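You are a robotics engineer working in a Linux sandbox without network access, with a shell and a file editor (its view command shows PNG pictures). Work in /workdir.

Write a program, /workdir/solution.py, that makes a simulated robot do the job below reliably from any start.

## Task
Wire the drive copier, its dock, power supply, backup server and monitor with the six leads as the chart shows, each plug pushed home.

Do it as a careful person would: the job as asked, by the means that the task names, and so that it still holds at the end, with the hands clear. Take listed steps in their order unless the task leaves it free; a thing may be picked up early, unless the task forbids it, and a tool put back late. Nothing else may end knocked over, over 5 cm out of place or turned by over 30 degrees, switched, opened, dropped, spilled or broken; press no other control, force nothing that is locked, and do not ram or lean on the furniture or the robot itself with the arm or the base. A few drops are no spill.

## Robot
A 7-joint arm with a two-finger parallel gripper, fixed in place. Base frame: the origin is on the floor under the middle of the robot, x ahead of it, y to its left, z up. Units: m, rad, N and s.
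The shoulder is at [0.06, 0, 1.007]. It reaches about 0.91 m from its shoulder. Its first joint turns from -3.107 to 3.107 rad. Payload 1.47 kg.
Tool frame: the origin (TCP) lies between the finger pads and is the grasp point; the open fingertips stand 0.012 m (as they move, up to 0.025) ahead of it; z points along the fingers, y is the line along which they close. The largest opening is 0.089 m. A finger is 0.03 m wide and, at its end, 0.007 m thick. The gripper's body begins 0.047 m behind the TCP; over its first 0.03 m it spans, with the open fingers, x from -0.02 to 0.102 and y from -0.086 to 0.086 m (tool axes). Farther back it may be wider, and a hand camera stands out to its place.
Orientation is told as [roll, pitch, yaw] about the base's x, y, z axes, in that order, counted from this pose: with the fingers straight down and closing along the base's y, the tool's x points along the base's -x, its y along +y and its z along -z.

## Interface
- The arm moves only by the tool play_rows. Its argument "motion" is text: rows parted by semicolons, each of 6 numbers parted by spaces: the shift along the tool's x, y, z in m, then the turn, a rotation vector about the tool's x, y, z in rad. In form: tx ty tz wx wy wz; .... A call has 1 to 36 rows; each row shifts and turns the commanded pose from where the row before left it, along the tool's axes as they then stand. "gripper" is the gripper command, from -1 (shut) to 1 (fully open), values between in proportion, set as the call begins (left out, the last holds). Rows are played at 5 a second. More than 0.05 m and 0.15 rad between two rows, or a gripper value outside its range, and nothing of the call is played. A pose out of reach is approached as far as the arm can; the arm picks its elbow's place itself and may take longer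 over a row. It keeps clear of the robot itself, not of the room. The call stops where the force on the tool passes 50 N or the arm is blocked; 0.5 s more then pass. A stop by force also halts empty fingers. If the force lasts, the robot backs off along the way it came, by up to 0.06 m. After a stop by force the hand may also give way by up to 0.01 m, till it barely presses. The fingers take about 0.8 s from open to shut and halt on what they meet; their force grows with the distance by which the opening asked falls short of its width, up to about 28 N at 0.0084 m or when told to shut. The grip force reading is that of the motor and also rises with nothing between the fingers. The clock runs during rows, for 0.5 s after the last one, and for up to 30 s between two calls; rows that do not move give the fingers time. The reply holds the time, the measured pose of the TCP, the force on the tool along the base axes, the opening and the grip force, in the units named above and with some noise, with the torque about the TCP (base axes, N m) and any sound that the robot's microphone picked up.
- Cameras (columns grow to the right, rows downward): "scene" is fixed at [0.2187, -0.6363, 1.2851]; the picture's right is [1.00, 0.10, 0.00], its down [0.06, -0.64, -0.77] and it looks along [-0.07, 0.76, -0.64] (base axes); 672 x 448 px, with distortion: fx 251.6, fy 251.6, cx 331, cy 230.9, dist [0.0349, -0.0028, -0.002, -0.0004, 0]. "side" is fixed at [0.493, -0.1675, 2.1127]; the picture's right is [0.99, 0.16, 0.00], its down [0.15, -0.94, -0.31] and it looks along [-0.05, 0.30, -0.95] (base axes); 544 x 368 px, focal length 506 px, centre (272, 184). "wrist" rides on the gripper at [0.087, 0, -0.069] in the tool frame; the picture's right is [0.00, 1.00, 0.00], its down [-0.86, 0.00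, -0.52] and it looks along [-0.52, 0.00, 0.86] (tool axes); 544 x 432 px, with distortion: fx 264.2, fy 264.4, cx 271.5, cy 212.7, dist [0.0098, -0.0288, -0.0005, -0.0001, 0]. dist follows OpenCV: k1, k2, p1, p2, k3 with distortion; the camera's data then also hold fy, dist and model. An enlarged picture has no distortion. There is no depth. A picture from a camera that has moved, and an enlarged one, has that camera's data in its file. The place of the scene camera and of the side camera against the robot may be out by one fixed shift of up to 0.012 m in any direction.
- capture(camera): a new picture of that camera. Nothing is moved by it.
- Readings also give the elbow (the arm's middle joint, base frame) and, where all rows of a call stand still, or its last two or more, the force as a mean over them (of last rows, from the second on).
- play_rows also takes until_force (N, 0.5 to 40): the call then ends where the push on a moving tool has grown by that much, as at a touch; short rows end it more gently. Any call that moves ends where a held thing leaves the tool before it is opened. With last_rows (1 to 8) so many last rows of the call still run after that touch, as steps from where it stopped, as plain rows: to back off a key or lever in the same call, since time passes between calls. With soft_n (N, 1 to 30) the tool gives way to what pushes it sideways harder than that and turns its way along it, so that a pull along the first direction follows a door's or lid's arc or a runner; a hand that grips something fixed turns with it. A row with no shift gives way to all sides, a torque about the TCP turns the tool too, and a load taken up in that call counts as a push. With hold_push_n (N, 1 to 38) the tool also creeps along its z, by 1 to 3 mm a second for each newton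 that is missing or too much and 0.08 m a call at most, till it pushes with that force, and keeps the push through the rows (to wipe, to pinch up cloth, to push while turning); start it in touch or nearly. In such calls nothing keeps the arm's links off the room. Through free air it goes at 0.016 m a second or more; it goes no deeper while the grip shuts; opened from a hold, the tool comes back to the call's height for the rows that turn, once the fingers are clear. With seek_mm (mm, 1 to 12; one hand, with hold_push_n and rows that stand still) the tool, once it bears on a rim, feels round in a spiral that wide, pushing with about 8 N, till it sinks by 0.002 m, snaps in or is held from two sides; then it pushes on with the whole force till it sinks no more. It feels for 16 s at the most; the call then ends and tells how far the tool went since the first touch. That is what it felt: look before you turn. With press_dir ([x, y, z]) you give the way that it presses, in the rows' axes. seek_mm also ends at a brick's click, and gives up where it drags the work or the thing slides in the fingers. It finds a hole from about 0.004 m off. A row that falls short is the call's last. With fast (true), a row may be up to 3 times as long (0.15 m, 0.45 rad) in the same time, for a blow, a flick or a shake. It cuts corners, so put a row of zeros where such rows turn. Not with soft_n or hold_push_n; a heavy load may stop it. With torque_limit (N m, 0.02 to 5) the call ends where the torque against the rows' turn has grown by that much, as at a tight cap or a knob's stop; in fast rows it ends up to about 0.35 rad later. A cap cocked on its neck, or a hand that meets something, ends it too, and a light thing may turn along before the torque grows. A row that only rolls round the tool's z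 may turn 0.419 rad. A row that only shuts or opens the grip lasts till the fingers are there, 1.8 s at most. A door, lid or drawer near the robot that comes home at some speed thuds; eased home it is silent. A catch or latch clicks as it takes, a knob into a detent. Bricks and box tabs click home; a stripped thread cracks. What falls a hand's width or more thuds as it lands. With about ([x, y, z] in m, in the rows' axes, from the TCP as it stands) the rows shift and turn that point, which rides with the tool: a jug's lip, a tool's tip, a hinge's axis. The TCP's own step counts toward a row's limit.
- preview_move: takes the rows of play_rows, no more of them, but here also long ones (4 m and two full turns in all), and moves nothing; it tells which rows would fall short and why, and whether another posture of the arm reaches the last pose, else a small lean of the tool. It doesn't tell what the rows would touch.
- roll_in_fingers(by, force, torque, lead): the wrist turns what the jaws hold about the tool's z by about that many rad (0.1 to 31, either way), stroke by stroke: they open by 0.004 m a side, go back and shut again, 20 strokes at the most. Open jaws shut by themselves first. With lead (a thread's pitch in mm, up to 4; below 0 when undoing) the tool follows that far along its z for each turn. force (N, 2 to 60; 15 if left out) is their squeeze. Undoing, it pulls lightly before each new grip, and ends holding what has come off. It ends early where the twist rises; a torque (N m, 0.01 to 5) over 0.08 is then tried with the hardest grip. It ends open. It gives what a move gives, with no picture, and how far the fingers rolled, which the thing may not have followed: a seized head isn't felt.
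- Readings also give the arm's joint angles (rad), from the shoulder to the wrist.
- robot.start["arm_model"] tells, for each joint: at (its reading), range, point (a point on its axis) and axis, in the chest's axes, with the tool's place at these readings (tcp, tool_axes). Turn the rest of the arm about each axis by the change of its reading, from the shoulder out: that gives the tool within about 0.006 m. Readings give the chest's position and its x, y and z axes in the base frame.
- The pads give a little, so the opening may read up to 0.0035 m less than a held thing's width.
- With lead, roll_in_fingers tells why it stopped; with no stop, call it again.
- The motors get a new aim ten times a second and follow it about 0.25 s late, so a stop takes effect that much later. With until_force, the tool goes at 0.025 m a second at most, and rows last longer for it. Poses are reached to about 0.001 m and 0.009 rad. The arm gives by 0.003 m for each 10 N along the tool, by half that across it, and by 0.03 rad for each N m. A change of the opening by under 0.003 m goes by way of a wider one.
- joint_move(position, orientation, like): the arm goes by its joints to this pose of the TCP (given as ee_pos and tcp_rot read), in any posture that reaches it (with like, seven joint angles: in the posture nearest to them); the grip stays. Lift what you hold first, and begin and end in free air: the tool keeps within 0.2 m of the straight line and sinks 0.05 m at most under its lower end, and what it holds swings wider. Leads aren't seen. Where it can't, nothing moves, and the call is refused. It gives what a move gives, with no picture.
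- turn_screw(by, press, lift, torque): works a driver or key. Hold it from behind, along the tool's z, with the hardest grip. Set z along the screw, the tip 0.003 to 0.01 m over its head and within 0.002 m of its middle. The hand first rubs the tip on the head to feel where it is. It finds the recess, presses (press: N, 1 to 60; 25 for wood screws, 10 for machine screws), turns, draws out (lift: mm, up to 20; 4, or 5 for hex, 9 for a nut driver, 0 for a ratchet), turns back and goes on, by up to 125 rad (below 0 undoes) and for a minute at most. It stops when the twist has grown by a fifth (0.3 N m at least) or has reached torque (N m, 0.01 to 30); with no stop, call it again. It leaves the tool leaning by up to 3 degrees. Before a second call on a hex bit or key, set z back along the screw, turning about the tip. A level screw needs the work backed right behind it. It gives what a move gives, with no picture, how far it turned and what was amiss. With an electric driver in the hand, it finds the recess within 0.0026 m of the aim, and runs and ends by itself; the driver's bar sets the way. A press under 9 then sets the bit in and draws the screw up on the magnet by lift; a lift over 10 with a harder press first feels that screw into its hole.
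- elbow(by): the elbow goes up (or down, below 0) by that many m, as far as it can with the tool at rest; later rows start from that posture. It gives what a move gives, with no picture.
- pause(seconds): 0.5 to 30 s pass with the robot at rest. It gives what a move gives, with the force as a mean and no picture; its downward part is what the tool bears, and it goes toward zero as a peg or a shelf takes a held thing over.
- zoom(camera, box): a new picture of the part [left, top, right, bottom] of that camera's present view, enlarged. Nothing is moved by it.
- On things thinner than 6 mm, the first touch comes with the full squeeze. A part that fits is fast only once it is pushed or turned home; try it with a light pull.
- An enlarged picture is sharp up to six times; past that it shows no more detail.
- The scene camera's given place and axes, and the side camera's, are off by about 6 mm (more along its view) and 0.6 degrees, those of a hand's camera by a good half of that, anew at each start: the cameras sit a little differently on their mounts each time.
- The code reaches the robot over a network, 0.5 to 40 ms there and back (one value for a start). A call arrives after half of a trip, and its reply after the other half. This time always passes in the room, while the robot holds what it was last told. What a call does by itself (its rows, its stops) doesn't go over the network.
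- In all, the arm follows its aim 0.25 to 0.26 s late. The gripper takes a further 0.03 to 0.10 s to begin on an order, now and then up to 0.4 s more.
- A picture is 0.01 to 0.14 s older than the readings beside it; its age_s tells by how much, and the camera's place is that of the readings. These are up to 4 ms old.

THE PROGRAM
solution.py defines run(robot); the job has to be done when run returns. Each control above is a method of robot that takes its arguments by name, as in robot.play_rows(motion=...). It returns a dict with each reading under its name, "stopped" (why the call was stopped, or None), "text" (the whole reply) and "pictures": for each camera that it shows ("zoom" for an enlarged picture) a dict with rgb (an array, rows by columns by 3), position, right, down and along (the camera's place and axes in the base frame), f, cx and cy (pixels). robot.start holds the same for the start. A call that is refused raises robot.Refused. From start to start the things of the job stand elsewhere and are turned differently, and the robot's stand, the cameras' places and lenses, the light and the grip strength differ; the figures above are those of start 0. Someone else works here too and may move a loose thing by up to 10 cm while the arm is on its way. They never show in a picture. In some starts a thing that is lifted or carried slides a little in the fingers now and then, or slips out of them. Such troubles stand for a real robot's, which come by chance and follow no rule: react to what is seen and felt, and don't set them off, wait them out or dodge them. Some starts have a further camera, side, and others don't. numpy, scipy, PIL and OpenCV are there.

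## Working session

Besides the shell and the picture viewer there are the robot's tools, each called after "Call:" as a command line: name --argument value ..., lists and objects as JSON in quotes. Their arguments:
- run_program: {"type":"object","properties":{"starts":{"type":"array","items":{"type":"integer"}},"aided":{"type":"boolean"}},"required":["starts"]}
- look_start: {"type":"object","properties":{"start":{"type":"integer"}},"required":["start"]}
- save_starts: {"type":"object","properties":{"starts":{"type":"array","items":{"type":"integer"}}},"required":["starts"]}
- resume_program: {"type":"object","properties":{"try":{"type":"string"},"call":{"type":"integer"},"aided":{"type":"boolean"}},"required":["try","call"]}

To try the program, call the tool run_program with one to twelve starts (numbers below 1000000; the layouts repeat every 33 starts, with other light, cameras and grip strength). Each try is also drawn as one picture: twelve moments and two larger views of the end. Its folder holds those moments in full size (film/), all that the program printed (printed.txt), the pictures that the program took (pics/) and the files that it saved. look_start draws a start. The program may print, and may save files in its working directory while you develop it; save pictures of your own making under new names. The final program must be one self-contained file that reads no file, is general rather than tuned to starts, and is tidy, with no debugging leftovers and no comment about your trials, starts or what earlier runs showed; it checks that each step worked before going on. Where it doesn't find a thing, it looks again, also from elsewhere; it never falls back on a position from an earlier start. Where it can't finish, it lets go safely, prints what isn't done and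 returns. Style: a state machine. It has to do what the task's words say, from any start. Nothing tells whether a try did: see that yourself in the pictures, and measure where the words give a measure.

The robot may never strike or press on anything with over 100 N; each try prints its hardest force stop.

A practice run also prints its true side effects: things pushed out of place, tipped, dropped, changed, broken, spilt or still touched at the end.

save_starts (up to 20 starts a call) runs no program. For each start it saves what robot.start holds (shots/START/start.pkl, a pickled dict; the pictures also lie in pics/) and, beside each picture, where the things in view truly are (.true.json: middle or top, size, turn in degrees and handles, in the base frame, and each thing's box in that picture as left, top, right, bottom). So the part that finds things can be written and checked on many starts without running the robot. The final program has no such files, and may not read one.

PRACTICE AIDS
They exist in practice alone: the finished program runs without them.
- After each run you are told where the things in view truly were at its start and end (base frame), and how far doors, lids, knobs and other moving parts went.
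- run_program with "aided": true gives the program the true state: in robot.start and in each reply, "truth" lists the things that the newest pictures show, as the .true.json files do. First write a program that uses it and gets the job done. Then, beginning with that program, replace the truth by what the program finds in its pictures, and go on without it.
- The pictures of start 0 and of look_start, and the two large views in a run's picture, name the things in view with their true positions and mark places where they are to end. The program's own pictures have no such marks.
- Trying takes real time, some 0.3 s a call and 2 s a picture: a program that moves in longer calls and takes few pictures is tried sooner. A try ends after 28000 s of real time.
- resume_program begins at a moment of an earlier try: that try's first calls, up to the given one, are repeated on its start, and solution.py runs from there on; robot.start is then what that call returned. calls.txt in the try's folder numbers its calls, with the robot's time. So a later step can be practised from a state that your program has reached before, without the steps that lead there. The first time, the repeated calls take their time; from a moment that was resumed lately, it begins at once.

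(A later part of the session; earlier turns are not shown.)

```bash
cd /workdir && wc -l src/*.py && cat mk.sh && cat src/a_core.py src/b_bench.py
```

```text
   196 src/a_core.py
   207 src/b_bench.py
   318 src/c_plugs.py
   115 src/d_hand.py
    54 src/e_survey.py
   340 src/f_plan.py
   434 src/g_job.py
    46 src/x_arm.py
    32 src/x_dev.py
    32 src/x_e1.py
    16 src/x_e2.py
    20 src/x_e3.py
    11 src/x_e4.py
    16 src/x_e5.py
    81 src/x_job.py
    19 src/x_s2.py
    87 src/x_survey.py
  2024 total
#!/bin/bash
cd /workdir
cat src/a_core.py src/b_bench.py src/c_plugs.py src/d_hand.py src/e_survey.py src/f_plan.py src/g_job.py > final.py
if [ "$1" = final ]; then cp final.py solution.py; else cat final.py src/x_dev.py src/x_job.py > solution.py; fi
python3 -c "import solution" && wc -l solution.py
from collections import Counter, namedtuple
from copy import copy
from functools import cache, cached_property
from heapq import heappop, heappush
from itertools import islice, product, takewhile

import cv2
import numpy as np
from scipy.optimize import least_squares
from scipy.spatial.transform import Rotation

UP = np.array([0.0, 0.0, 1.0])
deg = np.radians


# ---------------------------------------------------------------- geometry

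def turn(vector):
    """The rotation matrix of a rotation vector."""
    return cv2.Rodrigues(np.asarray(vector, float))[0]


def turn_vector(matrix):
    return Rotation.from_matrix(matrix).as_rotvec()


def wrap(angle):
    return (angle + np.pi) % (2 * np.pi) - np.pi


def heading(yaw):
    return np.array([np.cos(yaw), np.sin(yaw), 0.0])


def yaw_of(vector):
    return np.arctan2(vector[1], vector[0])


def level_axes(yaw, pitch=0.0, roll=0.0):
    """Columns: ahead, left, up. Pitch raises the first and roll the second."""
    axes = turn(UP * yaw)
    return axes @ turn([0, -pitch, 0]) @ turn([roll, 0, 0]) if pitch or roll else axes


def hand_axes(yaw, tilt=0.0, roll=0.0):
    """Tool axes with the camera's side toward yaw and the fingers swung that way by tilt."""
    return level_axes(yaw) @ turn([roll, 0, 0]) @ turn([0, -tilt, 0]) @ np.diag([1.0, -1.0, -1.0])


TOOL_AT_ZERO = np.diag([-1.0, 1.0, -1.0])


def axes_of_reading(angles):
    return Rotation.from_euler("xyz", angles).as_matrix() @ TOOL_AT_ZERO


def reading_of_axes(axes):
    return Rotation.from_matrix(axes @ TOOL_AT_ZERO).as_euler("xyz")


class View:
    """A picture with its camera. mount is the camera's shift and turn against its given place."""

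    def __init__(self, picture, mount=None):
        self.rgb = np.ascontiguousarray(picture["rgb"])
        self.size = np.array(self.rgb.shape[1::-1])
        self.focal = np.array([picture["f"], picture.get("fy", picture["f"])], float)
        self.centre = np.array([picture["cx"], picture["cy"]], float) - 0.5
        self.dist = np.array(picture.get("dist", np.zeros(5)), float)
        self.given_origin = np.array(picture["position"], float)
        u, _, vt = np.linalg.svd(np.array([picture[k] for k in ("right", "down", "along")], float).T)
        self.given_axes = u @ vt
        self.set_mount(np.zeros(6) if mount is None else mount)

    def set_mount(self, mount):
        self.origin = self.given_origin + self.given_axes @ mount[:3]
        self.axes = self.given_axes @ turn(mount[3:])

    def project(self, points):
        """Pixels of points; those behind the camera or far off its axis land outside the picture."""
        local = (np.asarray(points) - self.origin) @ self.axes
        depth = np.maximum(local[..., 2], 1e-6)
        x, y = local[..., 0] / depth, local[..., 1] / depth
        if self.dist.any():
            k1, k2, p1, p2, k3 = self.dist
            r2 = np.minimum(x * x + y * y, 2.7)
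            gain = 1 + r2 * (k1 + r2 * (k2 + r2 * k3))
            xy = np.clip(x * y, -2.7, 2.7)
            x, y = (x * gain + 2 * p1 * xy + p2 * (r2 + 2 * np.minimum(x * x, 2.7)),
                    y * gain + 2 * p2 * xy + p1 * (r2 + 2 * np.minimum(y * y, 2.7)))
        return np.clip(np.stack([x, y], -1) * self.focal + self.centre, -9999, 9999)

    def rays(self, pixels):
        flat = (np.asarray(pixels, float).reshape(-1, 1, 2) - self.centre) / self.focal
        if self.dist.any():
            flat = cv2.undistortPoints(flat, np.eye(3), self.dist)
        return np.c_[flat[:, 0], np.ones(len(flat))] @ self.axes.T

    def on_plane(self, pixels, point, normal):
        rays = self.rays(pixels)
        return self.origin + rays * ((point - self.origin) @ normal / (rays @ normal))[:, None]

    def pixel_size(self, point):
        return (point - self.origin) @ self.axes[:, 2] / self.focal[0]

    def shows(self, pixels, margin=0):
        return ((pixels >= margin) & (pixels <= self.size - 1 - margin)).all(-1)

    def sample(self, points, image=None):
        """The picture at a grid of points, and which of them it shows."""
        pixels = self.project(points).astype(np.float32)
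        image = self.rgb if image is None else image
        values = cv2.remap(image, pixels, None, cv2.INTER_LINEAR, borderMode=cv2.BORDER_REPLICATE)
        return values, self.shows(pixels)


def grid(origin, across, down):
    """Points origin + across[j] + down[i]."""
    return origin + down[:, None, :] + across[None, :, :]


ARM_LENGTH, WRIST_LENGTH, WRIST_OFFSET = 0.646, 0.247, 0.076


class Chain:
    """The arm's kinematics, to choose postures and to tell what is within reach."""

    def __init__(self, start):
        model, chest = start["arm_model"], np.array(start["chest position"])
        self.at, self.range = np.array(model["at"]), np.array(model["range"])
        self.points = np.array(model["point"]) + chest
        self.directions = np.array([a / np.linalg.norm(a) for a in model["axis"]])
        self.tcp, self.tool_axes = np.array(model["tcp"]) + chest, np.array(model["tool_axes"]).T
        self.shoulder = self.points[1]

    def forward(self, joints):
        """TCP, tool axes, and each joint's point and axis."""
        rotation, shift, points, directions = np.eye(3), np.zeros(3), [], []
        for point, direction, change in zip(self.points, self.directions, joints - self.at):
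            points.append(rotation @ point + shift)
            directions.append(rotation @ direction)
            step = turn(direction * change)
            shift = shift + rotation @ (point - step @ point)
            rotation = rotation @ step
        return rotation @ self.tcp + shift, rotation @ self.tool_axes, np.array(points), np.array(directions)

    def solve(self, position, axes, joints, steps=30):
        """Joint angles for a pose, searched from joints on, or None."""
        joints = np.array(joints, float)
        low, high = self.range[:, 0] + 0.15, self.range[:, 1] - 0.15
        for _ in range(steps):
            tcp, tool, points, directions = self.forward(joints)
            error = np.r_[position - tcp, 0.3 * turn_vector(axes @ tool.T)]
            if np.linalg.norm(error) < 3e-4:
                return joints
            jacobian = np.r_[np.cross(directions, tcp - points).T, 0.3 * directions.T]
            for _ in range(2):
                step = jacobian.T @ np.linalg.solve(jacobian @ jacobian.T + 1e-4 * np.eye(6), error)
                jacobian[:, (joints <= low) & (step < 0) | (joints >= high) & (step > 0)] = 0
            joints = np.clip(joints + step * min(1.0, 0.3 / max(np.abs(step).max(), 1e-9)), low, high)
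        return None

    def is_roomy(self, joints):
        elbow, wrist = self.forward(joints)[2][[3, 5]] - self.shoulder
        return elbow[2] > 0.0 and np.hypot(*wrist[:2]) > 0.17 and (joints[3] < 2.85 or joints[5] > -0.2)

    def spare_reach(self, position, axes):
        """How much farther the arm could stretch at a pose."""
        wrist = position - WRIST_LENGTH * axes[:, 2] - self.shoulder
        along = wrist @ axes[:, 2]
        return ARM_LENGTH - np.hypot(along, np.sqrt(wrist @ wrist - along ** 2) - WRIST_OFFSET)

    def postures(self, position, axes):
        """Yields roomy elbow-up postures for a pose, the plainest first."""
        if self.spare_reach(position, axes) < 0:
            return
        wrist = position - WRIST_LENGTH * axes[:, 2] - self.shoulder
        twist = wrap(yaw_of(wrist) - yaw_of(np.cross(UP, axes[:, 1])))
        for swing, bend in ((0.0, 0.8), (0.0, -0.8), (0.6, 0.8), (-0.6, 0.8), (0.6, -0.8), (-0.6, -0.8)):
            for roll in (twist, -twist) if abs(twist) > 2.3 else (twist,):
                seed = [yaw_of(wrist) - swing, 0.4, swing, 1.9, 0.0, bend, np.clip(roll, -2.7, 2.7)]
                joints = self.solve(position, axes, seed)
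                if joints is not None and self.is_roomy(joints):
                    yield joints

    def follow(self, joints, poses):
        """The posture after going through the poses on straight lines, or None if the arm gets stuck."""
        for position, axes in poses:
            start, tool = self.forward(joints)[:2]
            twist = turn_vector(tool.T @ axes)
            count = int(max(np.linalg.norm(position - start) / 0.1, np.linalg.norm(twist) / 0.4)) + 1
            for part in np.arange(1, count + 1) / count:
                joints = self.solve(start + part * (position - start), tool @ turn(part * twist), joints, 12)
                if joints is None or not self.is_roomy(joints):
                    return None
        return joints


# ---------------------------------------------------------------- the devices and their sockets

USUAL_BENCH = 0.74
SOCKET_HEIGHT = 0.034
BOX_HEIGHT, BOX_DEPTH = 0.085, 0.115
RIM = 0.0008
HOLES = {"usb": (0.0130, 0.0055), "barrel": (0.0060, 0.0060), "network": (0.0128, 0.0090), "video": (0.0150, 0.0055)}

# Each device's place along the row (to the right of the copier's middle), its width, whether its
# front is dark, and its sockets with their kind and their place from the front's middle.
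DEVICES = {
    "dock": (-0.380, 0.155, True, {"OLD": ("usb", -0.050), "NEW": ("usb", 0.0), "POWER": ("barrel", 0.050)}),
    "supply": (-0.215, 0.110, False, {"DOCK": ("barrel", -0.027), "COPIER": ("barrel", 0.027)}),
    "copier": (0.0, 0.254, True, {"POWER": ("barrel", -0.100), "SOURCE": ("usb", -0.050), "TARGET": ("usb", 0.0),
                                  "NETWORK": ("network", 0.050), "SCREEN": ("video", 0.100)}),
    "server": (0.210, 0.100, False, {"NETWORK": ("network", 0.0)}),
    "monitor": (0.365, 0.147, True, {"SCREEN": ("video", -0.020)}),
}


class Device:
    """A box on the bench. foot is the middle of its front's lower edge; yaw points into the front."""

    def __init__(self, name, foot, yaw):
        self.name, self.foot, self.yaw = name, np.array(foot), yaw
        self.place, self.width, self.dark, self.sockets = DEVICES[name]
        self.views = []

    @property
    def inward(self):
        return heading(self.yaw)

    @property
    def right(self):
        return heading(self.yaw - np.pi / 2)

    def to_row(self, points):
        """Points as their way from the foot: to the right, inward and up."""
        return (points - self.foot) @ level_axes(self.yaw - np.pi / 2)

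    def from_row(self, points):
        return self.foot + points @ level_axes(self.yaw - np.pi / 2).T

    def socket(self, label):
        return self.foot + self.sockets[label][1] * self.right + SOCKET_HEIGHT * UP

    def patch(self, view, middle, half, pitch):
        """The front around a point as seen square on, in the colour that reflections spoil least."""
        across, down = (np.arange(-round(h / pitch), round(h / pitch) + 1)[:, None] * pitch for h in half)
        rgb, shown = view.sample(grid(middle, across * self.right, -down * UP))
        return rgb.min(2).astype(np.float32), shown


def detail(image, sigma):
    return image - cv2.GaussianBlur(image, (0, 0), sigma)


def socket_template(kind, dark, pitch):
    """A socket as it looks square on: a dark hole in a light rim."""
    half = np.array(HOLES[kind]) / 2
    x, y = np.meshgrid(*(np.arange(-round((h + 0.003) / pitch), round((h + 0.003) / pitch) + 1) * pitch for h in half))
    out = np.hypot(x, y) - half[0] if kind == "barrel" else np.maximum(np.abs(x) - half[0], np.abs(y) - half[1])
    drawn = np.clip(out / pitch + 0.5, 0, 1) - dark * 0.9 * np.clip((out - RIM) / pitch + 0.5, 0, 1)
    return detail(cv2.GaussianBlur(drawn.astype(np.float32), (0, 0), 0.0004 / pitch), 0.0015 / pitch)


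def search_front(device, reach, swing):
    """Moves the device, by up to reach and swing, to where its sockets show best in its views.

    Gives their mean likeness there.
    """
    pitch, half = 0.0004, np.array([device.width / 2 + 2 * reach, 0.015 + 1.5 * reach])
    middle = device.foot + SOCKET_HEIGHT * UP
    steps = np.arange(-reach, reach + 0.001, 0.002)
    across, depth, rise, yaw = (a.ravel()[:, None] for a in np.meshgrid(
        steps, steps, np.arange(-0.008, 0.009, 0.002), np.arange(-swing, swing + 0.001, deg(1.5))))
    shifts = across * device.right + depth * device.inward + rise * UP
    total = 0.0
    for view in device.views:
        image = detail(device.patch(view, middle, half, pitch)[0], 0.0015 / pitch)
        for kind, place in device.sockets.values():
            template = socket_template(kind, device.dark, pitch)
            likeness = cv2.matchTemplate(image, template, cv2.TM_CCOEFF_NORMED)
            likeness = cv2.GaussianBlur(cv2.dilate(np.maximum(likeness, 0), np.ones((13, 13))), (0, 0), 2)
            rays = middle - view.origin + shifts + place * (np.cos(yaw) * device.right + np.sin(yaw) * device.inward)
            seen = rays * ((middle - view.origin) @ device.inward / (rays @ device.inward))[:, None]
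            seen += view.origin - middle
            rows, columns = (np.clip(along / pitch + size / 2, 0, size - 1).astype(int)
                             for along, size in zip((-seen[:, 2], seen @ device.right), likeness.shape))
            total = total + likeness[rows, columns]
    best = np.argmax(total)
    device.foot, device.yaw = device.foot + shifts[best], device.yaw + yaw[best, 0]
    return total[best] / len(device.views) / len(device.sockets)


def best_match(image, template):
    """The template's offset from the image's middle in pixels, and how alike they are there."""
    match = cv2.matchTemplate(image, template, cv2.TM_CCOEFF_NORMED)
    _, likeness, _, (x, y) = cv2.minMaxLoc(match)
    if not (0 < x < match.shape[1] - 1 and 0 < y < match.shape[0] - 1):
        return np.zeros(2), 0.0
    fine = [(a - c) / (2 * min(a - 2 * b + c, -1e-9)) for a, b, c in (match[y, x - 1:x + 2], match[y - 1:y + 2, x])]
    return np.array([x, y]) + fine - (np.array(match.shape[::-1]) - 1) / 2, likeness


def sight_socket(device, label, view, reach):
    """The pixel of a socket's middle, or None."""
    pitch, kind = 0.00015, device.sockets[label][0]
    middle = device.socket(label)
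    image, shown = device.patch(view, middle, np.array(HOLES[kind]) / 2 + 0.003 + reach, pitch)
    offset, likeness = best_match(detail(image, 0.0015 / pitch), socket_template(kind, device.dark, pitch))
    if likeness < 0.5 or shown.mean() < 0.8:
        return None
    return view.project(middle + pitch * (offset[0] * device.right - offset[1] * UP))


def sight_lettering(device, first, second):
    """Pairs of pixels at which two views show the same bit of the lettering on a front."""
    pitch, half, pairs = 0.00025, np.array([0.009, 0.007]), []
    for height in (0.052, 0.067):
        for place in np.arange(-device.width / 2 + 0.016, device.width / 2 - 0.015, 0.017):
            middle = device.foot + place * device.right + height * UP
            template, shown = device.patch(first, middle, half, pitch)
            image, also = device.patch(second, middle, half + 0.004, pitch)
            if not (shown.all() and also.all()) or np.diff(template, axis=1).std() < 2.5:
                continue
            offset, likeness = best_match(detail(image, 6), detail(template, 6))
            if likeness > 0.8:
                moved = middle + pitch * (offset[0] * device.right - offset[1] * UP)
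                pairs.append((first.project(middle), second.project(moved)))
    return np.array(pairs).reshape(-1, 2, 2)


def adjust(devices, mount, reach):
    """Fits the row of devices and the camera's mount to all views of the fronts.

    Gives the mount and, for each device, its sockets' worst miss (infinite if one went unseen).
    """
    sights, ties = [], []
    for device in devices:
        sights += [(device, label, view, sight_socket(device, label, view, reach))
                   for view in device.views for label in device.sockets]
        ties += [(device, a, b, sight_lettering(device, a, b)) for a, b in zip(device.views, device.views[1:])]

    def miss(device, label, view, pixel):
        return view.on_plane(pixel, device.foot, device.inward)[0] - device.socket(label)

    def residuals(x):
        for device, (across, depth) in zip(devices, x[10:].reshape(-1, 2)):
            device.yaw = x[9]
            device.foot = x[6:9] + (device.place + across) * device.right + depth * device.inward
            for view in device.views:
                view.set_mount(x[:6])
        errors = [miss(*sight) / 0.0001 for sight in sights if sight[3] is not None]
        errors += [(a.on_plane(pairs[:, 0], device.foot, device.inward)
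                    - b.on_plane(pairs[:, 1], device.foot, device.inward)).ravel() / 0.0002
                   for device, a, b, pairs in ties if len(pairs)]
        return np.concatenate(errors + [x[:3] / 0.004, x[3:6] / 0.008, x[10:] / 0.0003])

    first = devices[0]
    offsets = [((d.foot - first.foot) @ first.right - d.place, (d.foot - first.foot) @ first.inward) for d in devices]
    x = least_squares(residuals, np.r_[mount, first.foot, first.yaw, np.ravel(offsets)],
                      loss="soft_l1", x_scale=0.01, max_nfev=60).x
    residuals(x)
    return x[:6], {device: max(np.inf if s[3] is None else np.linalg.norm(miss(*s)) for s in sights if s[0] is device)
                   for device in devices}


def blue_outlines(view):
    hsv = cv2.cvtColor(cv2.GaussianBlur(view.rgb, (0, 0), 1.0), cv2.COLOR_RGB2HSV)
    mask = cv2.morphologyEx(cv2.inRange(hsv, (98, 85, 22), (122, 255, 255)), cv2.MORPH_CLOSE, np.ones((3, 3)))
    outlines = cv2.findContours(mask, cv2.RETR_EXTERNAL, cv2.CHAIN_APPROX_NONE)[0]
    return [outline[:, 0] for outline in sorted(outlines, key=cv2.contourArea, reverse=True)[:4]]


def spot_copier(views, shoulder):
    """Roughly where the largest blue thing within reach is, or None."""
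    best, largest = None, 0.004
    for view in views:
        for outline in blue_outlines(view):
            point = view.on_plane(outline.mean(0), (USUAL_BENCH + 0.05) * UP, UP)[0]
            depth = (point - view.origin) @ view.axes[:, 2]
            area = cv2.contourArea(outline) * (depth / view.focal[0]) ** 2
            if depth > 0 and area > largest and np.hypot(*(point - shoulder)[:2]) < 0.9:
                best, largest = point, area
    return best


def fit_copier(view, middle, yaw):
    """The copier from its outline in a view from above, or None."""
    outlines = blue_outlines(view)
    if not outlines or not view.shows(outlines[0], 2).all():
        return None
    angles = np.arange(32) * np.pi / 16
    directions = np.array([np.cos(angles), np.sin(angles)])
    extent = (outlines[0] @ directions).max(0)
    corners = np.array([[a, b, c] for a in (0, BOX_DEPTH) for b in (-0.127, 0.127) for c in (0.004, 0.080)])

    def residuals(x):
        return (view.project(x[:3] + corners @ level_axes(x[3]).T) @ directions).max(0) - extent

    foot = middle - 0.05 * (heading(yaw) + UP)
    fit = min((least_squares(residuals, np.r_[foot, yaw + swing], loss="soft_l1", x_scale=[0.01, 0.01, 0.01, 0.1])
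               for swing in (0.0, 0.6, -0.6)), key=lambda result: result.cost)
    return Device("copier", fit.x[:3], fit.x[3]) if np.median(np.abs(fit.fun)) < 3 else None
```

```bash
cd /workdir && cat src/f_plan.py
```

```text
# ---------------------------------------------------------------- grasps and ways

PAD_END = np.array([0.0, 0.0, 0.0245])
CARRY_HEIGHT, CARRY_DEPTH = 0.060, -0.090
DRAG_HEIGHT = 0.015
TIPPING, OVERROLL, OVERROLL_HEIGHT = deg(50), deg(105), 0.12


@cache
def hand_points(opening):
    """Points on the hand's surface in the tool's axes: pads, fingers, links, knuckles, body, wrist, camera."""
    half = opening / 2
    parts = ((-0.015, 0.015, half + 0.007, 0.012, 0.0245), (-0.015, 0.015, half + 0.007, -0.010, 0.012),
             (-0.011, 0.011, half + 0.0145, -0.014, 0.014), (-0.011, 0.011, half + 0.019, -0.028, -0.014),
             (-0.018, 0.018, 0.053 + 0.45 * opening, -0.050, -0.035), (-0.022, 0.032, 0.053, -0.080, -0.047),
             (-0.040, 0.045, 0.053, -0.160, -0.080), (-0.042, 0.042, 0.042, -0.300, -0.160), (0.070, 0.104, 0.016, -0.100, -0.052))
    points = []
    for back, front, side, top, end in parts:
        low, high = np.array([back, -side, top]), np.array([front, side, end])
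        spacing = 0.006 if top > 0 else 0.013 if top > -0.1 else 0.03
        box = np.array(list(product(*(np.linspace(a, b, int((b - a) / spacing) + 2) for a, b in zip(low, high)))))
        points.append(box[(np.isclose(box, low) | np.isclose(box, high)).any(1)])
    return np.concatenate(points)


class Room:
    """What the hand keeps clear of: the devices and seated plugs as boxes in the row's frame, and loose plugs."""

    def __init__(self, row, seated_places, loose):
        boxes = [(-0.46, 0.025, 0, -0.30, 0.12, 0.128), (0.26, 0.05, 0, 0.47, 0.15, 0.28), (-0.7, 0.13, 0, 0.7, 0.4, 0.4)]
        for place, width, _, _ in DEVICES.values():
            boxes += [(place - width / 2, 0, 0, place + width / 2, BOX_DEPTH, BOX_HEIGHT),
                      (place - 0.012, -0.023, 0, place + 0.012, 0, 0.006)]
        boxes += [(place - 0.009, -0.045, 0.028, place + 0.009, 0, 0.040) for place in seated_places]
        self.row, self.low, self.high, self.loose = row, np.array(boxes)[:, :3], np.array(boxes)[:, 3:], loose

    def clearance(self, position, axes, opening):
        """The hand's distance from the nearest thing, up to 0.03."""
        points = position + hand_points(round(opening, 3)) @ axes.T
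        local = self.row.to_row(points)
        near = ((self.low < local.max(0) + 0.03) & (self.high > local.min(0) - 0.03)).all(1)
        gaps = [np.maximum(self.low[near] - local[:, None], local[:, None] - self.high[near]).reshape(-1, 3)]
        gaps += [np.abs((points - plug.middle) @ plug.axes) - [HALF_BODY + 0.003, plug.width / 2 - 0.001, plug.height / 2]
                 for plug in self.loose if np.linalg.norm(plug.middle - position) < 0.1]
        return np.sqrt(np.min(np.sum(np.maximum(np.concatenate(gaps), 0) ** 2, -1), initial=0.03 ** 2))

    def is_passable(self, start, end, opening):
        """Whether the hand has room on the straight way between two poses."""
        twist = turn_vector(start[1].T @ end[1])
        return all(self.clearance(start[0] + part * (end[0] - start[0]), start[1] @ turn(part * twist), opening) > 0.0025
                   for part in (0.2, 0.4, 0.6, 0.8))

    def aloft(self, point):
        """The place over a point at which a plug is carried."""
        place, depth, _ = self.row.to_row(point)
        return self.row.from_row(np.array([place, min(depth, CARRY_DEPTH), CARRY_HEIGHT]))


def between_pads(plug, position, axes, along=0.0):
    """A plug in the tool's axes, as pads that close on it at a place along it will leave it: centred and square."""
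    ahead = axes.T @ plug.axes[:, 0] * [1, 0, 1]
    ahead /= np.linalg.norm(ahead)
    left = np.array([0.0, np.sign(axes[:, 1] @ plug.axes[:, 1]), 0.0])
    hold = axes.T @ (plug.middle + along * plug.axes[:, 0] - position) * [1, 0, 1]
    return plug.at(hold - along * ahead, np.array([ahead, left, np.cross(ahead, left)]).T)


def pose_holding(held, middle, axes):
    """The tool's pose that puts the held plug at a pose."""
    tool = axes @ held.axes.T
    return middle - tool @ held.middle, tool


def way_aloft(room, held, position, axes, middle, goal_axes):
    """The tool's poses that lift a held plug and bring it over a goal."""
    lifted = room.aloft(position + axes @ held.middle) - axes @ held.middle
    return [(position + 0.015 * UP, axes), (lifted, axes), pose_holding(held, room.aloft(middle), goal_axes)]


def way_down(held, place):
    """The tool's poses that lower a held plug to just over a place. One that is to tip over is first rolled well past
    its face, so that the twist in its cable won't stand it up again."""
    rolls = np.sign(place.roll) * np.array([0.0, OVERROLL, TIPPING]) if place.on_side else []
    return ([pose_holding(held, place.middle + OVERROLL_HEIGHT * UP, level_axes(place.yaw, 0, roll)) for roll in rolls]
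            + [pose_holding(held, place.middle + 0.015 * UP, place.axes)])


Style = namedtuple("Style", "cost direct tilt skew roll flipped along play")


def pad_lead(tilt):
    """How far the middle of the pads' hold on a lying plug is ahead of the middle of their ends."""
    return 0.003 / np.tan(tilt) - 0.003 * np.tan(tilt) - 0.015 * np.cos(tilt) if tilt > deg(25) else -0.015 * tilt


def plug_styles():
    """The ways to hold a plug, the plainest first. A direct one leaves its nose free for a socket."""
    styles = []
    for tilt, skew, roll, flipped, play in product((45, 38, 30, 53, 60, 15, 0, -15), (0, 12, -12, 24, -24, 36, -36),
                                                   (0, 8, -8), (False, True), (0.010, 0.006)):
        if roll and (abs(skew) in (12, 36) or tilt in (38, 53)):
            continue
        cost = 0.02 * abs(tilt - 45) + 0.05 * abs(skew) + 0.2 * abs(roll) + 0.3 * flipped + 100 * (0.010 - play)
        holds = [(False, along, 2.0 + 60 * abs(along)) for along in ((0.0,) if skew else (0.0, -0.007, 0.007))]
        if tilt > 25 and abs(skew) < 30 and not roll and not flipped:
            foremost = 0.011 - 0.015 * np.cos(deg(tilt)) + pad_lead(deg(tilt))
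            holds += [(True, foremost, 0.0), (True, foremost - 0.003, 0.4)]
        styles += [Style(cost + extra, direct, *deg([tilt, skew, roll]), flipped, along, play) for direct, along, extra in holds]
    return sorted(styles)


PLUG_STYLES = plug_styles()
TIPPING_STYLES = sorted(style._replace(cost=style.cost - 2.9 + 4 * abs(style.tilt)) for style in PLUG_STYLES if not style.direct)
CABLE_STYLES = sorted(Style(0.01 * abs(tilt - 15), False, deg(tilt), 0, 0, flipped, 0, 0.011)
                      for tilt in (15, 0, 30, 45, -15) for flipped in (False, True))


class Grasp:
    """A way to take a lying plug, or a stretch of cable, by its sides. The hand leans with a plug that is propped up."""

    def __init__(self, plug, style, bench_height):
        self.plug, self.style, self.cost, self.postures = plug, style, style.cost, None
        roll = np.clip(plug.roll, -deg(15), deg(15)) * (abs(plug.roll) > deg(6))
        frame = level_axes(plug.yaw, plug.pitch * (abs(plug.pitch) > deg(8)), roll)
        across = plug.width + plug.height * abs(np.sin(plug.roll - roll))
        self.opening = across * np.cos(style.skew) + 2 * HALF_BODY * abs(np.sin(style.skew)) + style.play
        yaw = style.skew + np.pi * style.flipped
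        self.axes = frame @ hand_axes(yaw, style.tilt, style.roll)
        shift = style.along * plug.axes[:, 0] - pad_lead(style.tilt) * frame @ heading(yaw) - self.axes @ PAD_END
        points = shift + hand_points(round(self.opening, 3)) @ self.axes.T
        outward = frame @ level_axes(yaw, 0, style.roll)[:, 2]
        depth = 0.001 if plug.on_side else plug.height / 2 - 0.0005
        rise = max((-depth - (points @ frame[:, 2]).min()) / np.cos(style.roll),
                   (bench_height + 0.0015 - plug.middle[2] - points[:, 2].min()) / outward[2])
        self.position = plug.middle + shift + rise * outward
        points = hand_points(round(self.opening, 3))
        self.headroom = self.position[2] + (points[points[:, 2] < -0.03] @ self.axes[2]).min() - bench_height
        self.held = between_pads(plug, self.position, self.axes, style.along)

    def as_it_is(self, hand, held):
        """This grasp as the hand has it now."""
        grasp = copy(self)
        grasp.position, grasp.axes, grasp.postures, grasp.held = hand.position, hand.axes, [hand.joints], held
        return grasp

    def clutter(self, sheets, bench_height):
        """How surely a cable lies where the pads come down and close, from 0 to 1."""
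        sides = np.arange(self.plug.width / 2 + 0.0015, self.opening / 2 + 0.008, 0.0015)
        local = np.array(list(product(np.linspace(-0.016, 0.016, 17), np.r_[sides, -sides], (0.0245, 0.019, 0.012))))
        points = self.position + local @ self.axes.T
        aside = np.abs((points - self.plug.middle) @ self.plug.axes[:, 1]) - self.plug.width / 2
        own = cover(sheets, points, [self.plug.colour]) * (aside > 0.005)
        others = cover(sheets, points, other_leads(self.plug.colour)) * (aside > 0.001)
        weights = np.interp(points[:, 2] - bench_height, (0.005, 0.008, 0.016, 0.030), (1, 0.35, 0.2, 0))
        return np.sort(np.maximum(own, others) * weights)[-10:].mean()


def trailing(cable, pulls):
    """Where a cable's first point comes to as its last point is drawn along the bench, for each pull."""
    points = np.repeat(cable[:, None], len(pulls), axis=1)
    links = np.linalg.norm(np.diff(cable, axis=0), axis=1)
    for _ in range(8):
        points[-1] += pulls / 8
        for index in reversed(range(len(links))):
            slack = points[index] - points[index + 1]
            points[index] = points[index + 1] + slack * np.minimum(links[index] / np.linalg.norm(slack, axis=1), 1)[:, None]
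    return points[0] + np.exp(-links.sum() / 0.06) * (cable[0] + pulls - points[0])


# joints is the posture over the grasp. The plug then goes to its socket, or to a resting place, or is drawn by its cable.
Plan = namedtuple("Plan", "grasp joints socket_axes place pull", defaults=[None] * 3)


class Planner:
    """Plans the next step on a loose plug's way to its socket. failed lists where grasps of its lead went wrong,
    and rests where it was laid down before."""

    def __init__(self, chain, room, sheets, plug, socket, failed, rests):
        self.chain, self.room, self.sheets, self.plug = chain, room, sheets, plug
        self.socket, self.failed, self.rests = socket, failed, rests
        self.row, self.bench_height = room.row, room.row.foot[2]

    def grasps(self, thing, styles, limit):
        """Yields the grasps for which the hand has room, the best first, up to a cost."""
        waiting, near_devices = [], self.row.to_row(thing.middle)[1] > -0.08
        for index, style in enumerate(takewhile(lambda style: style.cost <= limit, styles)):
            while waiting and waiting[0][0] <= style.cost:
                yield heappop(waiting)[2]
            if style.roll and not near_devices:
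                continue
            grasp = Grasp(thing, style, self.bench_height)
            clearance = self.room.clearance(grasp.position, grasp.axes, grasp.opening)
            if clearance > 0.0025 and grasp.headroom > 0.018:
                grasp.cost += 150 * max(0.008 - clearance, 0) + 5 * grasp.clutter(self.sheets, self.bench_height)
                grasp.cost += sum(2 * np.exp(-np.linalg.norm(grasp.position - position) / 0.008) for position in self.failed)
                heappush(waiting, (grasp.cost, index, grasp))
        yield from (grasp for cost, _, grasp in sorted(waiting) if cost <= limit)

    def posture_for(self, grasp, poses):
        """A posture over a grasp from which the arm can take it and go through the poses, or None."""
        for joints in grasp.postures or self.chain.postures(np.r_[grasp.position[:2], FREE_HEIGHT], grasp.axes):
            if self.chain.follow(joints, [(grasp.position, grasp.axes)] + poses) is not None:
                return joints
        return None

    def posture_to_carry(self, grasp, middle, axes, last):
        way = way_aloft(self.room, grasp.held, grasp.position, grasp.axes, middle, axes)
        return self.posture_for(grasp, way + last) if self.room.is_passable(*way[1:], self.plug.width) else None

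    def to_socket(self, grasp):
        """The plan that pushes the plug home with this grasp, or None."""
        middle = self.socket - HALF_BODY * self.row.inward
        toward_arm = np.sign(wrap(yaw_of(self.socket - self.chain.shoulder) - self.row.yaw))
        for skew in deg([0, 3, 6]):
            axes = level_axes(self.row.yaw + toward_arm * skew) @ turn([0, -deg(2 + skew / deg(2)), 0])
            home = pose_holding(grasp.held, middle, axes)
            if (self.chain.spare_reach(*home) > (0.012 if skew < deg(5) else 0.003)
                    and self.room.clearance(*home, grasp.plug.width + 0.008) > 0.001):
                joints = self.posture_to_carry(grasp, middle, axes, [home])
                return None if joints is None else Plan(grasp, joints, socket_axes=axes)
        return None

    def crowding(self, middles, axes):
        """How hard it would be to take the plug if it lay at each of these places."""
        patch = np.array(list(product(np.arange(-0.040, 0.029, 0.002), np.arange(-0.022, 0.023, 0.002), [0])))
        weights = np.where(np.abs(patch[:, 0]) < 0.017, 1.0, 0.3 * (np.abs(patch[:, 1]) < 0.009))
        points, colour = middles[:, None] + patch @ axes.T, self.plug.colour
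        clutter = np.maximum(cover(self.sheets, points, other_leads(colour)), 0.15 * cover(self.sheets, points, [colour])) @ weights
        places, depths, _ = self.row.to_row(middles).T
        outside = np.maximum(np.maximum(depths + 0.10, -0.221 - depths), np.maximum(-0.52 - places, places - 0.40))
        return (np.minimum(clutter / 10, 3 + clutter / 100) + 100 * np.maximum(outside, 0)
                + sum(6 * ramp(np.linalg.norm(middles - other.middle, axis=1), 0.06, 0.035) for other in self.room.loose))

    def crossing(self, start, shifts):
        """How surely each of these ways leads over the plug's own cable, which would throw a loop in it."""
        points = start + np.linspace(0, 1, 60)[:, None] * shifts[:, None]
        return (cover(self.sheets, points, [self.plug.colour]) * (np.linalg.norm(points - start, axis=2) > 0.03)).max(1)

    @cached_property
    def resting_places(self):
        """Poses at which the plug could lie flat to be taken anew, the best first.

        A plug on its side is drawn straight ahead of its cable, since a bend behind it would keep it from tipping.
        """
        plug, flat = self.plug, self.plug.rolled() if self.plug.on_side else self.plug
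        spots = product(np.arange(-0.5, 0.35, 0.015), np.arange(-0.22, -0.10, 0.015), [flat.height / 2])
        middles = self.row.from_row(np.array(list(spots)))
        reach = np.linalg.norm(plug.middle - self.socket) / 2 + 0.15
        middles = middles[np.linalg.norm(middles - (plug.middle + self.socket) / 2, axis=1) < reach]
        ways = (8 * np.linalg.norm(middles - plug.middle, axis=1) + 5 * np.linalg.norm(middles - self.socket, axis=1)
                + self.crossing(plug.middle, middles - plug.middle)
                + sum(ramp(np.linalg.norm(middles - rest, axis=1), 0.07, 0.02) for rest in self.rests))
        cable = trace(self.sheets, plug, 0.13)
        spans, places = middles - cable[-1], []
        for swing in deg(np.arange(-150, 181, 30) if plug.on_side else np.arange(-60, 91, 30)):
            axes = level_axes(self.row.yaw + swing)
            costs = self.crowding(middles, axes) + ways + 0.3 * abs(swing)
            if plug.on_side and len(cable) > 8:
                costs += 30 * np.linalg.norm(spans - (0.005 * len(cable) + 0.03) * axes[:, 0], axis=1)
            places += [(cost, flat.at(middle, axes)) for cost, middle in zip(costs, middles)]
        roomy = (place for _, place in sorted(places, key=lambda place: place[0])
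                 if min(self.chain.spare_reach(place.middle, hand_axes(place.yaw + swing, deg(53))) for swing in (0, 0.4)) > 0.03)
        return list(islice(roomy, 150))

    def tipped(self, grasp, place, sway):
        """The pose at which a plug held on its side is let go so that it tips over onto its face."""
        axes = level_axes(place.yaw, 0, sway * TIPPING)
        position, tool = pose_holding(grasp.held, place.middle, axes)
        lowest = min(position[2] + (hand_points(round(grasp.opening, 3)) @ tool[2]).min() - 0.002,
                     place.middle[2] + (self.plug.hull() @ axes[2]).min())
        return self.plug.at(place.middle + (self.bench_height - lowest) * UP, axes)

    def to_rest(self, grasp, sway):
        """The plan that tips the plug onto its face, or lays it down where a direct grasp can take it on; or None."""
        styles = [style for style in PLUG_STYLES if style.direct and style.skew == 0 and style.cost < 0.35]
        refused = []
        for place in self.resting_places:
            if any(place.yaw == other.yaw and np.linalg.norm(place.middle - other.middle) < 0.06 for other in refused):
                continue
            rest = self.tipped(grasp, place, sway) if self.plug.on_side else place
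            way = way_down(grasp.held, rest) + [pose_holding(grasp.held, rest.middle, rest.axes)]
            if min(self.chain.spare_reach(*pose) for pose in way) < 0.01:
                continue
            if min(self.room.clearance(*pose, grasp.opening) for pose in way) > (0.02 if self.plug.on_side else 0.008):
                joints = self.posture_to_carry(grasp, place.middle, place.axes, way)
                if joints is not None and (self.plug.on_side
                                           or any(self.to_socket(Grasp(place, style, self.bench_height)) for style in styles)):
                    return Plan(grasp, joints, place=rest)
            refused.append(place)
            if len(refused) > 7:
                break
        return None

    def by_body(self, limit, sway):
        """How to take the plug to its socket or else to a resting place, or None. sway is the way to tip it."""
        hopeless = set()
        limit -= 4.5 * entanglement(self.sheets, self.plug)
        for grasp in self.grasps(self.plug, TIPPING_STYLES if self.plug.on_side else PLUG_STYLES, limit):
            kind = grasp.style[1:6]
            if kind in hopeless or self.chain.spare_reach(grasp.position, grasp.axes) < 0.005:
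                continue
            hopeless.add(kind)
            if self.posture_for(grasp, []) is not None:
                plan = self.to_socket(grasp) if grasp.style.direct else self.to_rest(grasp, sway)
                if plan is not None:
                    return plan
        return None

    def by_cable(self, overhang=0.0):
        """How to draw the plug into the open by its cable, or None. overhang is how far it may hang over the bench's edge."""
        plug, cable, options = self.plug, trace(self.sheets, self.plug), []
        pulls = np.array([(length + overhang) * heading(yaw) + 0.4 * overhang * UP
                          for length in (0.05, 0.08, 0.11, 0.15) for yaw in np.arange(16) * np.pi / 8])
        tethered = self.row.to_row(cable[-1])[1] > -0.08
        for index in range(4, len(cable) - 2, 2):
            stretch = plug.at(cable[index], level_axes(yaw_of(cable[index - 2] - cable[index + 2])))
            stretch.width = stretch.height = CABLE
            seen = cover(self.sheets, cable[index - 1:index + 2], [plug.colour]).min() > 0.3
            if not seen or self.row.to_row(stretch.middle)[1] < BENCH_EDGE + 0.012:
                continue
            ends = trailing(np.r_[[plug.middle - overhang * self.row.inward], cable[:index + 1:2]], pulls)
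            strain = np.linalg.norm(stretch.middle + pulls - cable[-1], axis=1) - 0.005 * (len(cable) - index)
            costs = (self.crowding(ends, plug.axes) + 4 * np.linalg.norm(ends - self.socket, axis=1) + 0.04 * index
                     + 4 * ramp(np.linalg.norm(ends - plug.middle, axis=1), 0.05, 0.015) + ramp(pulls @ stretch.axes[:, 0], 0, 0.05)
                     + 100 * np.maximum(BENCH_EDGE + 0.05 - self.row.to_row(stretch.middle + pulls)[:, 1], 0)
                     + 5 * np.linalg.norm(pulls, axis=1) + self.crossing(stretch.middle, pulls) + 30 * tethered * np.maximum(strain, 0))
            room = self.row.to_row(stretch.middle + pulls)[:, 1] < -0.03
            options += [(grasp.cost + costs[best], grasp, pulls[best])
                        for grasp in self.grasps(stretch, CABLE_STYLES, 5) for best in np.argsort(costs - 99 * room)[:6]]
        for _, grasp, pull in sorted(options, key=lambda option: option[0]):
            start, end = ((grasp.position + DRAG_HEIGHT * UP + part * pull, grasp.axes) for part in (0, 1))
            down = grasp.position + pull * [1, 1, 0], grasp.axes
            if (min(self.chain.spare_reach(*pose) for pose in (start, down)) > 0.005
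                    and self.room.is_passable(start, end, grasp.opening) and self.room.clearance(*down, grasp.opening) > 0.0025):
                joints = self.posture_for(grasp, [end, down])
                if joints is not None:
                    return Plan(grasp, joints, pull=pull)
        return None
```

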